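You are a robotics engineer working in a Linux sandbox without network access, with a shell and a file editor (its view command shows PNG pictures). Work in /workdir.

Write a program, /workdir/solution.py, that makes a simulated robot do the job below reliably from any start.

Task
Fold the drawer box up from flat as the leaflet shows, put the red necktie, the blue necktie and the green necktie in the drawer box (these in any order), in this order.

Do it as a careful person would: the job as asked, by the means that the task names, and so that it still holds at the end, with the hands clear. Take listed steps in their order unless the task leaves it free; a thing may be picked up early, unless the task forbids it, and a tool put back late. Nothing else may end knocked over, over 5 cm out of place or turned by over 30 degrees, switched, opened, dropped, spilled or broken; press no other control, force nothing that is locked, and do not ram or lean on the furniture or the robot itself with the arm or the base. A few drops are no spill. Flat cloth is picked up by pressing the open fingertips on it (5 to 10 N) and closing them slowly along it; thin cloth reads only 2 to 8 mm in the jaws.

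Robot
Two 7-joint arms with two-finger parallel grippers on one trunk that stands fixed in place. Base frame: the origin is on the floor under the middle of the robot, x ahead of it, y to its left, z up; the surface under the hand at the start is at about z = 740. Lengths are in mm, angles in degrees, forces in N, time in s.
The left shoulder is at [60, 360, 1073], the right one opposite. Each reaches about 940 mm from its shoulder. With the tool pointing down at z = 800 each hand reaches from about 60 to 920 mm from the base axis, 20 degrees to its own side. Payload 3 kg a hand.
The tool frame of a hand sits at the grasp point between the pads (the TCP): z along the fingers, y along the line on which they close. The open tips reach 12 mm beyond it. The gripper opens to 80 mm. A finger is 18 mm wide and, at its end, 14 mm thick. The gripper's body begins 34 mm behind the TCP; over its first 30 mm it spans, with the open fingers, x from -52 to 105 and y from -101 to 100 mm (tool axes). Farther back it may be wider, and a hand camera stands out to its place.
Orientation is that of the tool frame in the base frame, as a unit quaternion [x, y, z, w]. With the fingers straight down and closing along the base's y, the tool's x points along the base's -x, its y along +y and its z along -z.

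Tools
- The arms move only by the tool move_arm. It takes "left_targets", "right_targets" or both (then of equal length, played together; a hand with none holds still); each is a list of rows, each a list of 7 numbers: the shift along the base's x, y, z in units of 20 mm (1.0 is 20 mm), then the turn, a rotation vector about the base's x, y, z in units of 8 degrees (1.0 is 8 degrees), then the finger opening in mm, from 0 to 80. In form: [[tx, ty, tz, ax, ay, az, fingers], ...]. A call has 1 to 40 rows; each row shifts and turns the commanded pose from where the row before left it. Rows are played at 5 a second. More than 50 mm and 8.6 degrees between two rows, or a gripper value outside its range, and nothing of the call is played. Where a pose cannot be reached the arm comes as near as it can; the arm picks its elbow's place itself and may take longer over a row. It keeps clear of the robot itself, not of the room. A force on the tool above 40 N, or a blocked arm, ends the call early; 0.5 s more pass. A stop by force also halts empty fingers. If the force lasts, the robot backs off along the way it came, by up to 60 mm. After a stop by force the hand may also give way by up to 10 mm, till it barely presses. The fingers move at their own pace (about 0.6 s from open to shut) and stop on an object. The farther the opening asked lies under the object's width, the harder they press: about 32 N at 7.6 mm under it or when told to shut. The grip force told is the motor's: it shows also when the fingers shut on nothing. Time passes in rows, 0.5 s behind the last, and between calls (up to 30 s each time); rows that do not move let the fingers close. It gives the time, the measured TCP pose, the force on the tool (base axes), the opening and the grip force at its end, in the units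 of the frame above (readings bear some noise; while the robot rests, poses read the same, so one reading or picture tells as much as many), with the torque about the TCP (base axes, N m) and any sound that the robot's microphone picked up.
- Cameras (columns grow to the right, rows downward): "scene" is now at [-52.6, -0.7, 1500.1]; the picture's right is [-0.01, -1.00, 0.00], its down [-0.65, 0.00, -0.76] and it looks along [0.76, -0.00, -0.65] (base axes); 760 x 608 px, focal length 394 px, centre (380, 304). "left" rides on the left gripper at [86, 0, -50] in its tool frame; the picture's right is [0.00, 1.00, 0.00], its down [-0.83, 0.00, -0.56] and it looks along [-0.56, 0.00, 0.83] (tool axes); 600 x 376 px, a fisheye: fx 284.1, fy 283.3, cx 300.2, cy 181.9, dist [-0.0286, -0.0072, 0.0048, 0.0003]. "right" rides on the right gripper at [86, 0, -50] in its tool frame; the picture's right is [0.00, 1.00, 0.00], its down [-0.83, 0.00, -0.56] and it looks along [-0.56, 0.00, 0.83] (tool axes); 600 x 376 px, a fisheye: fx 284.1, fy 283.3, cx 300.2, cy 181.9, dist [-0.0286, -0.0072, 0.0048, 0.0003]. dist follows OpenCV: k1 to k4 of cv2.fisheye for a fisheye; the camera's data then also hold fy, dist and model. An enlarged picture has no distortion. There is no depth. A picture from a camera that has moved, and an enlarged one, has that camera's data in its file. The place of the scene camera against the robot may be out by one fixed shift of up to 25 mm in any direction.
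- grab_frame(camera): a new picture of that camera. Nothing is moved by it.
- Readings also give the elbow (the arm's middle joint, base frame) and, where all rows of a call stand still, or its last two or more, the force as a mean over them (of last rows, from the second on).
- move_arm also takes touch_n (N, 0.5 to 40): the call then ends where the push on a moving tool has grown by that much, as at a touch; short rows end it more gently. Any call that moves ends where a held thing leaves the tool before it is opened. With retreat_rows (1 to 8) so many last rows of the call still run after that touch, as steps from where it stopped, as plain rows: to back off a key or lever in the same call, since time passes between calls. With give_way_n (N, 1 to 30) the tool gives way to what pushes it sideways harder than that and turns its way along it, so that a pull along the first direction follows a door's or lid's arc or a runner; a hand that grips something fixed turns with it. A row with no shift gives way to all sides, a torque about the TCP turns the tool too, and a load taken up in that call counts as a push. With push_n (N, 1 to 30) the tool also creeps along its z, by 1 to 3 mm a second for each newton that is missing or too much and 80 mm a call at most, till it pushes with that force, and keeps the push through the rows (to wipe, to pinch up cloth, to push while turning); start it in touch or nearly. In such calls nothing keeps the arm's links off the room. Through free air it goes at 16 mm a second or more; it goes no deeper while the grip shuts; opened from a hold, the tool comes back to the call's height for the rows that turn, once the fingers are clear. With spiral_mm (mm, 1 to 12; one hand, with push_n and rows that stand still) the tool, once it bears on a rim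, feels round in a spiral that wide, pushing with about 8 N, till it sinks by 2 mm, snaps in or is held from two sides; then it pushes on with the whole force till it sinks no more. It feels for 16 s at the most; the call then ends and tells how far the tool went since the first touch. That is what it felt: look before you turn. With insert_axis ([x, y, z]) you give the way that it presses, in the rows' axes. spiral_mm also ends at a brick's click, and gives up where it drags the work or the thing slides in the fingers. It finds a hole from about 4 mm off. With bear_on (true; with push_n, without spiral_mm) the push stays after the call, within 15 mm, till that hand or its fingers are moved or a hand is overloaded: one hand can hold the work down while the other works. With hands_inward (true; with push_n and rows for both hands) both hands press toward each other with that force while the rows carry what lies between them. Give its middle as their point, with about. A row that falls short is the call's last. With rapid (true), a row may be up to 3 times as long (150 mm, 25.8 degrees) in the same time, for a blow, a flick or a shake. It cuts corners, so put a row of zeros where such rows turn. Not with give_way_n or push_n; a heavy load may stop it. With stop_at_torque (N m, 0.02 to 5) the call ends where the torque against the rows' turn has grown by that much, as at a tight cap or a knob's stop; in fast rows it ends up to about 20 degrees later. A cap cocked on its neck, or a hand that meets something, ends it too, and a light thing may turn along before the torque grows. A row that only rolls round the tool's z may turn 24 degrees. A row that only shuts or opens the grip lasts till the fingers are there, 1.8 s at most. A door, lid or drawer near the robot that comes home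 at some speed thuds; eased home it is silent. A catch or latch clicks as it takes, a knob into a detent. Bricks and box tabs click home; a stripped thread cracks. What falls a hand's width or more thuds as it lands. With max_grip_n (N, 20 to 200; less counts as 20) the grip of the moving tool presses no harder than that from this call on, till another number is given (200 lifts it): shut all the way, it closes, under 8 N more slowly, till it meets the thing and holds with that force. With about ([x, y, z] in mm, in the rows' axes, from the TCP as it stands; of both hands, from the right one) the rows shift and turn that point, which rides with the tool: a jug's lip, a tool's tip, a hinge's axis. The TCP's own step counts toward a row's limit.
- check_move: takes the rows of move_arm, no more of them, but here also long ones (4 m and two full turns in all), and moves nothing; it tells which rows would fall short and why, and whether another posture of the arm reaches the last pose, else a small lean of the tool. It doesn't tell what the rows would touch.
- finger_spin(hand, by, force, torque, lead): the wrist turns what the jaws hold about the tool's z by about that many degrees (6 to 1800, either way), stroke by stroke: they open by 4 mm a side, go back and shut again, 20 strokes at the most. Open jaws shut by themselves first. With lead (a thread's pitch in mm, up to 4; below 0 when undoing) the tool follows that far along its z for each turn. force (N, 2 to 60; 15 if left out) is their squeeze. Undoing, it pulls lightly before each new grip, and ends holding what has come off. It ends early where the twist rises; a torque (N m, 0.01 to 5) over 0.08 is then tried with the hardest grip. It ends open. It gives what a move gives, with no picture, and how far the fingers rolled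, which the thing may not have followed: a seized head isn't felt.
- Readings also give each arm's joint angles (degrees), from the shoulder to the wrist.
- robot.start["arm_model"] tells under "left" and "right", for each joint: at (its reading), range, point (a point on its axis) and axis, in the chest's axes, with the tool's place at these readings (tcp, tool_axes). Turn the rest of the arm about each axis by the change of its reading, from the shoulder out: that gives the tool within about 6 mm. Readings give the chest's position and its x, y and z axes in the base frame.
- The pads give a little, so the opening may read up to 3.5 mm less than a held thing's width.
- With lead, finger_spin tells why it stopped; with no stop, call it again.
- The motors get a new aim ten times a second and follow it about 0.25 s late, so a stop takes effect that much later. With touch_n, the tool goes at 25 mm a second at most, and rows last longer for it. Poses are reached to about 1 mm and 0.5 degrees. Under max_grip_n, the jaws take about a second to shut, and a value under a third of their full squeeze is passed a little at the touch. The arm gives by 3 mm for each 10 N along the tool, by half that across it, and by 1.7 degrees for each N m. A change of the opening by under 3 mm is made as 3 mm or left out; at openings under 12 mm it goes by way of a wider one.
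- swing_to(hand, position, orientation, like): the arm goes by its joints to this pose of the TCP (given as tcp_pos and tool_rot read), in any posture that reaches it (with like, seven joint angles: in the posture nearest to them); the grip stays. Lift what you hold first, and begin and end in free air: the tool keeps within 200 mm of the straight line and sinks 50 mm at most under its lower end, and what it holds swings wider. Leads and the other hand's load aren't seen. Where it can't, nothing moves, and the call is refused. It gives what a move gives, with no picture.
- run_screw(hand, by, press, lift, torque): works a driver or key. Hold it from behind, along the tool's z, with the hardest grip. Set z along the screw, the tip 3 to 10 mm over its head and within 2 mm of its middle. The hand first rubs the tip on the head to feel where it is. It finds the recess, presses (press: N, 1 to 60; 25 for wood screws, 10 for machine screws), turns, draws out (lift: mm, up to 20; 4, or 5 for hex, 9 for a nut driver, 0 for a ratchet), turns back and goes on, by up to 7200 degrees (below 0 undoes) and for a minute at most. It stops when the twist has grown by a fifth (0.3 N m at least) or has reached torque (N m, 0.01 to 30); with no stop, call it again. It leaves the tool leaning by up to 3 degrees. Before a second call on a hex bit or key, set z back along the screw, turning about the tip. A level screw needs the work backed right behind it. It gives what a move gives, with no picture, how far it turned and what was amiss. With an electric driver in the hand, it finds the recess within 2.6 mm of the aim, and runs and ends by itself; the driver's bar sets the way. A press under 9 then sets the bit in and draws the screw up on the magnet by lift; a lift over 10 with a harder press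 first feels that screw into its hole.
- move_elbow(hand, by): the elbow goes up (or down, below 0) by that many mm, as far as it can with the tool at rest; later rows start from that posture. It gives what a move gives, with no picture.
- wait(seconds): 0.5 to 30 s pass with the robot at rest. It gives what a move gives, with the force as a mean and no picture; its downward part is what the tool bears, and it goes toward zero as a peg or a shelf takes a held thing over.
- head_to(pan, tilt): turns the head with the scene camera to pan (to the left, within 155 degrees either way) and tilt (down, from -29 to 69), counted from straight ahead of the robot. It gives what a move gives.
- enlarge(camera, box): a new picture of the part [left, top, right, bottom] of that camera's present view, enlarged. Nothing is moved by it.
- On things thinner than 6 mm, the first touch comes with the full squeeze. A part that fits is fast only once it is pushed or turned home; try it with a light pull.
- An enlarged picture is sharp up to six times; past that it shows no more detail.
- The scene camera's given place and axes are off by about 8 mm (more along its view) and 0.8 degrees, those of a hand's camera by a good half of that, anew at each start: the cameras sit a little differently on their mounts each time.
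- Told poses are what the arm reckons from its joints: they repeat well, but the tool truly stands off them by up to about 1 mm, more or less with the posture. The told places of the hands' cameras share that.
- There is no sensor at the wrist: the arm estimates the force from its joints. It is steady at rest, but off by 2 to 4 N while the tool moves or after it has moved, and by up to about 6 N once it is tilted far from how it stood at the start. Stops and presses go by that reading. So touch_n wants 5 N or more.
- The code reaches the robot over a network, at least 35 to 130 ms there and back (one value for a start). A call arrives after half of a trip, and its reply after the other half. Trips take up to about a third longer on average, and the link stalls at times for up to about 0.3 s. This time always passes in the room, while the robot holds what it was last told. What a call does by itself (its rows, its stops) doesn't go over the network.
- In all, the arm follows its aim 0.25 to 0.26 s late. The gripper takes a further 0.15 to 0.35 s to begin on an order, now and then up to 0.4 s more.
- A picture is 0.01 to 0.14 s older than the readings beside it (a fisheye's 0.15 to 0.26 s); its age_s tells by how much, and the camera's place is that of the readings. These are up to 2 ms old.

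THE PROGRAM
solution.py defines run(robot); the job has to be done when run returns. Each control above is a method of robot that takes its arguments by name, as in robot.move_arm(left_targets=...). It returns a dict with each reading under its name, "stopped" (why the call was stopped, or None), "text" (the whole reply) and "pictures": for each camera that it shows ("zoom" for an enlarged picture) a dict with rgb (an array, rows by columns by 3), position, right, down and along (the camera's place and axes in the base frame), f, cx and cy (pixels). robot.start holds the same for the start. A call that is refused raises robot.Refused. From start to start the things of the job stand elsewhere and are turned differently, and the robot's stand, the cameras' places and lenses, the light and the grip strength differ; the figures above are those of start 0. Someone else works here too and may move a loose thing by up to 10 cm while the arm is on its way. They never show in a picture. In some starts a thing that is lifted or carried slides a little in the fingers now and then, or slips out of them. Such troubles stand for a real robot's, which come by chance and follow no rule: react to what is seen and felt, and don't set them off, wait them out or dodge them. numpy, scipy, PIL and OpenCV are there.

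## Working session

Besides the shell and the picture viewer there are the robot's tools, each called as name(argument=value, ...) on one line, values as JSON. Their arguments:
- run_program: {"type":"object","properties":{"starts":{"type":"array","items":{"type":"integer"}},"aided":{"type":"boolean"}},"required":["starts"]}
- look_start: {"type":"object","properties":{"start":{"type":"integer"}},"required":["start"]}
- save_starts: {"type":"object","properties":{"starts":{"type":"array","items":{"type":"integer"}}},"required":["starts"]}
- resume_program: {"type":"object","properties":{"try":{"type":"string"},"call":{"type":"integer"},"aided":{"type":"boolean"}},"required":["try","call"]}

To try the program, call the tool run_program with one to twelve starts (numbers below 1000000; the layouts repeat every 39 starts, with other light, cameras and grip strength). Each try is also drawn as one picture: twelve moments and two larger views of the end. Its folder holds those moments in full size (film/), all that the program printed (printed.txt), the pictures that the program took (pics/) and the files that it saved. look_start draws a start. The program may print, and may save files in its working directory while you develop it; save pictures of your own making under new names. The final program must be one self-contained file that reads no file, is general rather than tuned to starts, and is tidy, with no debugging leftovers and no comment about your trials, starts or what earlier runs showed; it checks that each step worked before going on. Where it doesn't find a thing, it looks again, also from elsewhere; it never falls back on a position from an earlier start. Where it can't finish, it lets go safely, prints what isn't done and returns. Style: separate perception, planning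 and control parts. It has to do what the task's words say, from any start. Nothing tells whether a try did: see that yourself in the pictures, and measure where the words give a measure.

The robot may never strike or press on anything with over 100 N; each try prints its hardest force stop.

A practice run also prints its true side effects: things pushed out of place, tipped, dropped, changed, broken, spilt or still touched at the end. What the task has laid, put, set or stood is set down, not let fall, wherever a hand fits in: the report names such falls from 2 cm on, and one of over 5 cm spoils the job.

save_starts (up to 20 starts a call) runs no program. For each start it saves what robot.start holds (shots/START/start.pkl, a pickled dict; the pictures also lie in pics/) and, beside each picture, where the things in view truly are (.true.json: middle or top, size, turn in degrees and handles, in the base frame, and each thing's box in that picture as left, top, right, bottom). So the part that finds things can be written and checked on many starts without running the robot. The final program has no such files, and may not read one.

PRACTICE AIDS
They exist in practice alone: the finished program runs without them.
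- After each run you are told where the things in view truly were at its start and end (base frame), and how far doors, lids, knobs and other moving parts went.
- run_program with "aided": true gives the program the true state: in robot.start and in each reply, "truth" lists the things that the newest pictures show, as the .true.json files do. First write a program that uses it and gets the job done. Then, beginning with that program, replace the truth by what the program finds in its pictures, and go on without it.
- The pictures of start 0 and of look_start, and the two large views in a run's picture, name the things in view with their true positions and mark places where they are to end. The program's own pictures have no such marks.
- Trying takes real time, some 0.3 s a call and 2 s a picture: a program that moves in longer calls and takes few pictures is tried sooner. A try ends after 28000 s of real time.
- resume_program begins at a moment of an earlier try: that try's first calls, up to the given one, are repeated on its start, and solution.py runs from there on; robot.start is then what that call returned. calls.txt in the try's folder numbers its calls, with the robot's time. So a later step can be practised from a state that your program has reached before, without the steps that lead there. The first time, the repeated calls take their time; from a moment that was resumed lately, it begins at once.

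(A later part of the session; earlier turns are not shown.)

```bash
cd /workdir && for d in runs/061_start*; do cmp -s $d/solution.py solution.py || echo "differs: $d"; done; python - <<'E'
import cv2,numpy as np
S=[101,215,333,447,562,678,791,904,1018,1137,1250,1364]
T=[]
for s in S:
    im=cv2.imread(f'runs/061_start{s}/film.png')
    c=cv2.resize(im[660:860,170:470],None,fx=2,fy=2,interpolation=cv2.INTER_CUBIC)
    cv2.putText(c,str(s),(6,24),0,0.8,(255,255,255),2); T.append(c)
cv2.imwrite('view/ends_061.png',np.vstack([np.hstack(T[i:i+3]) for i in range(0,12,3)]))
E
```

```text
(no output)
```

View /workdir/view/ends_061.png

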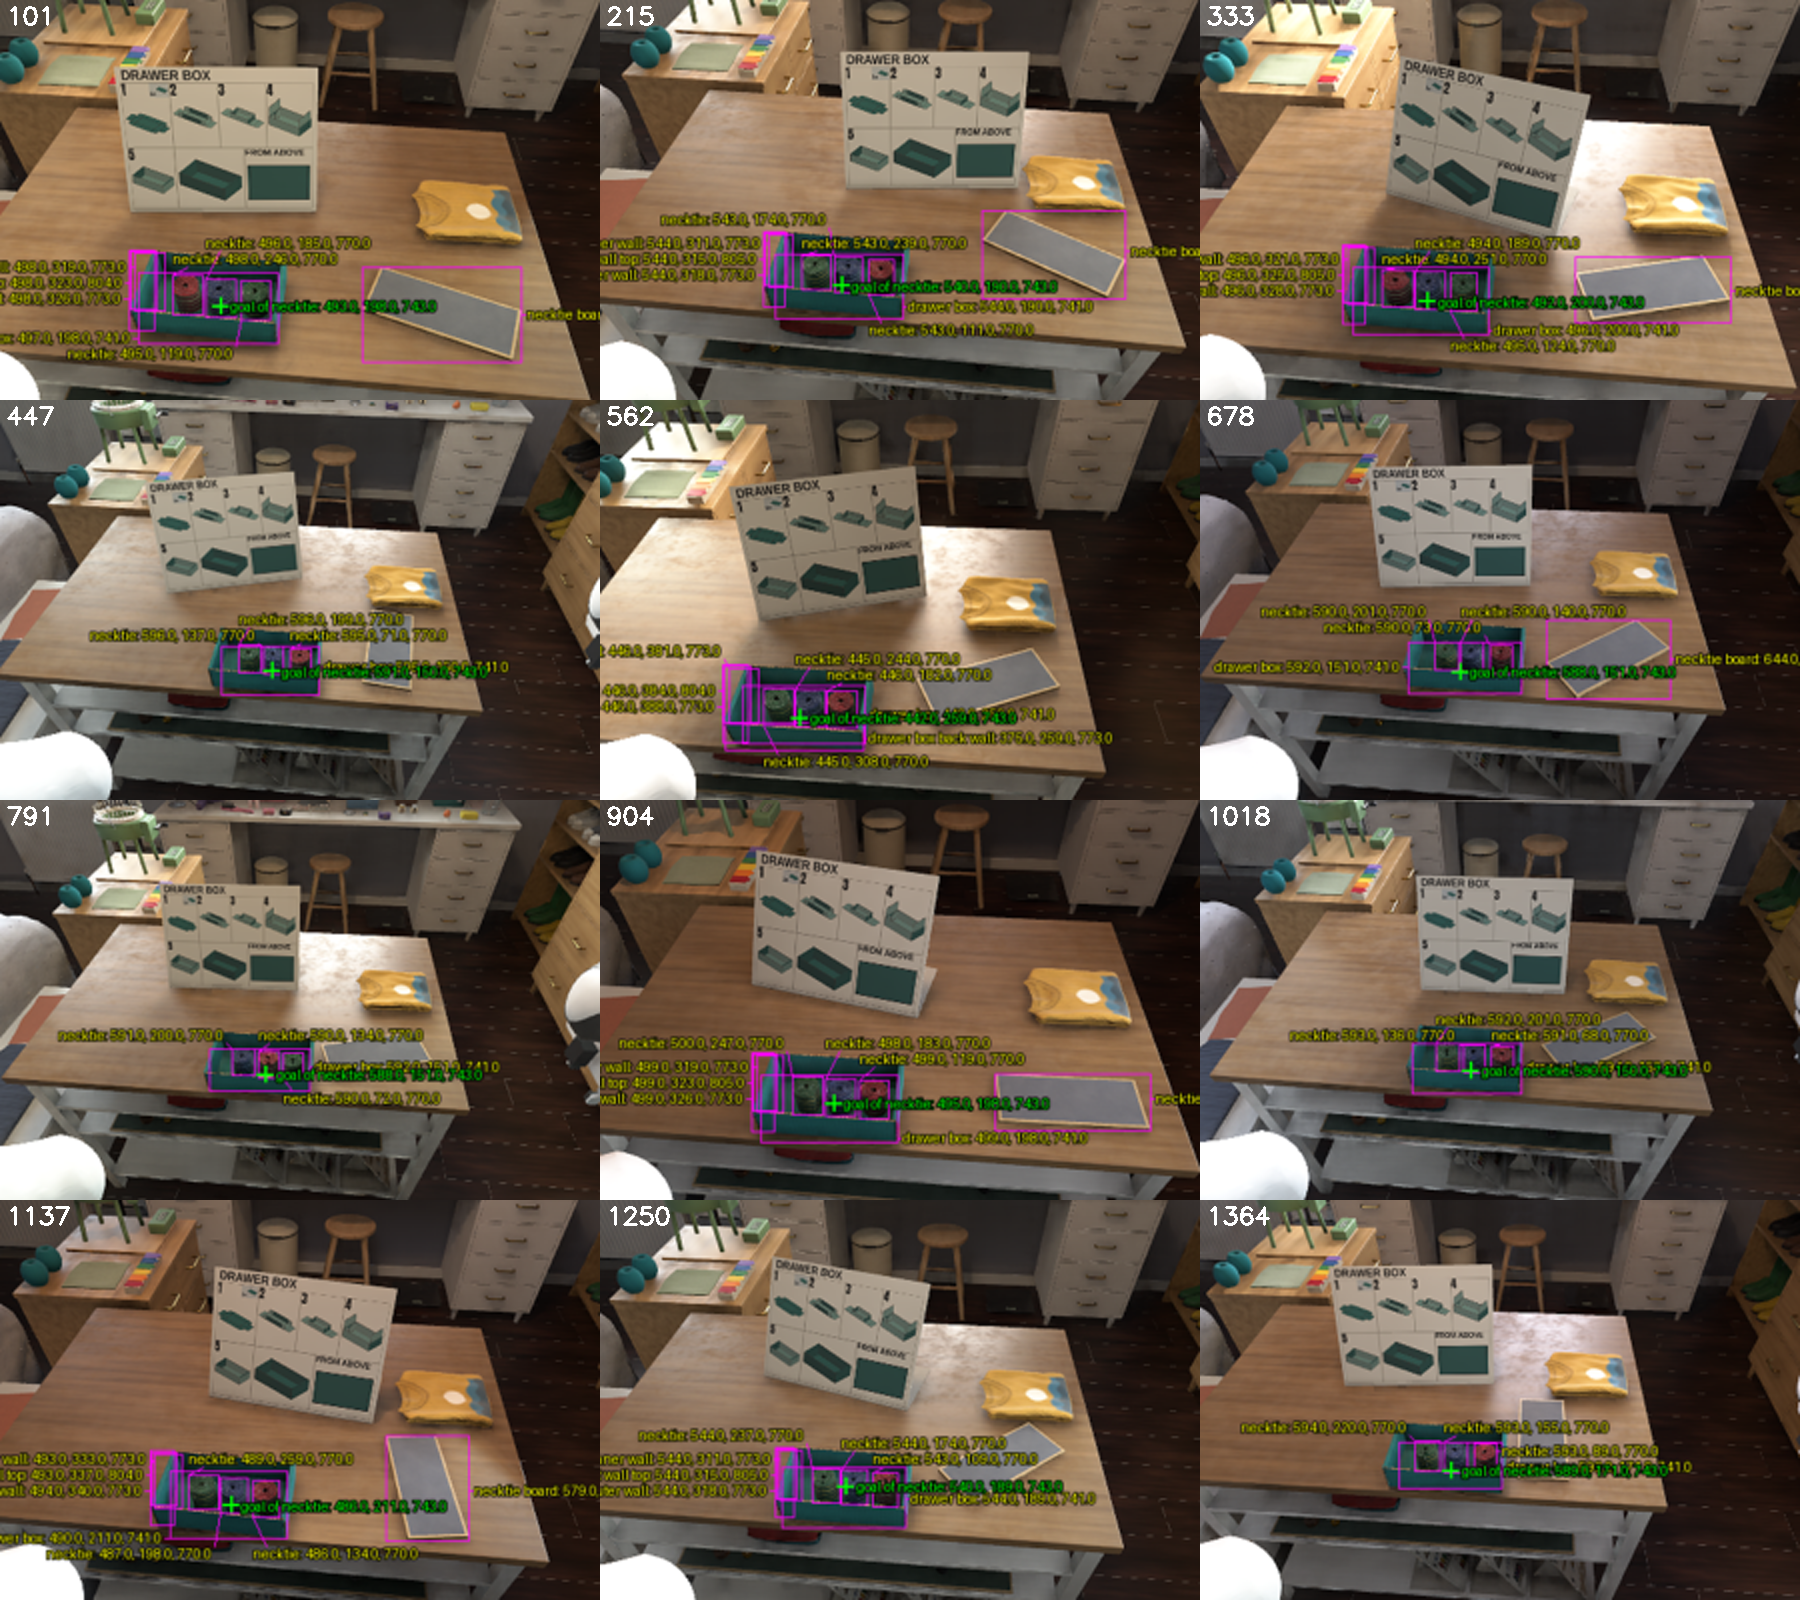

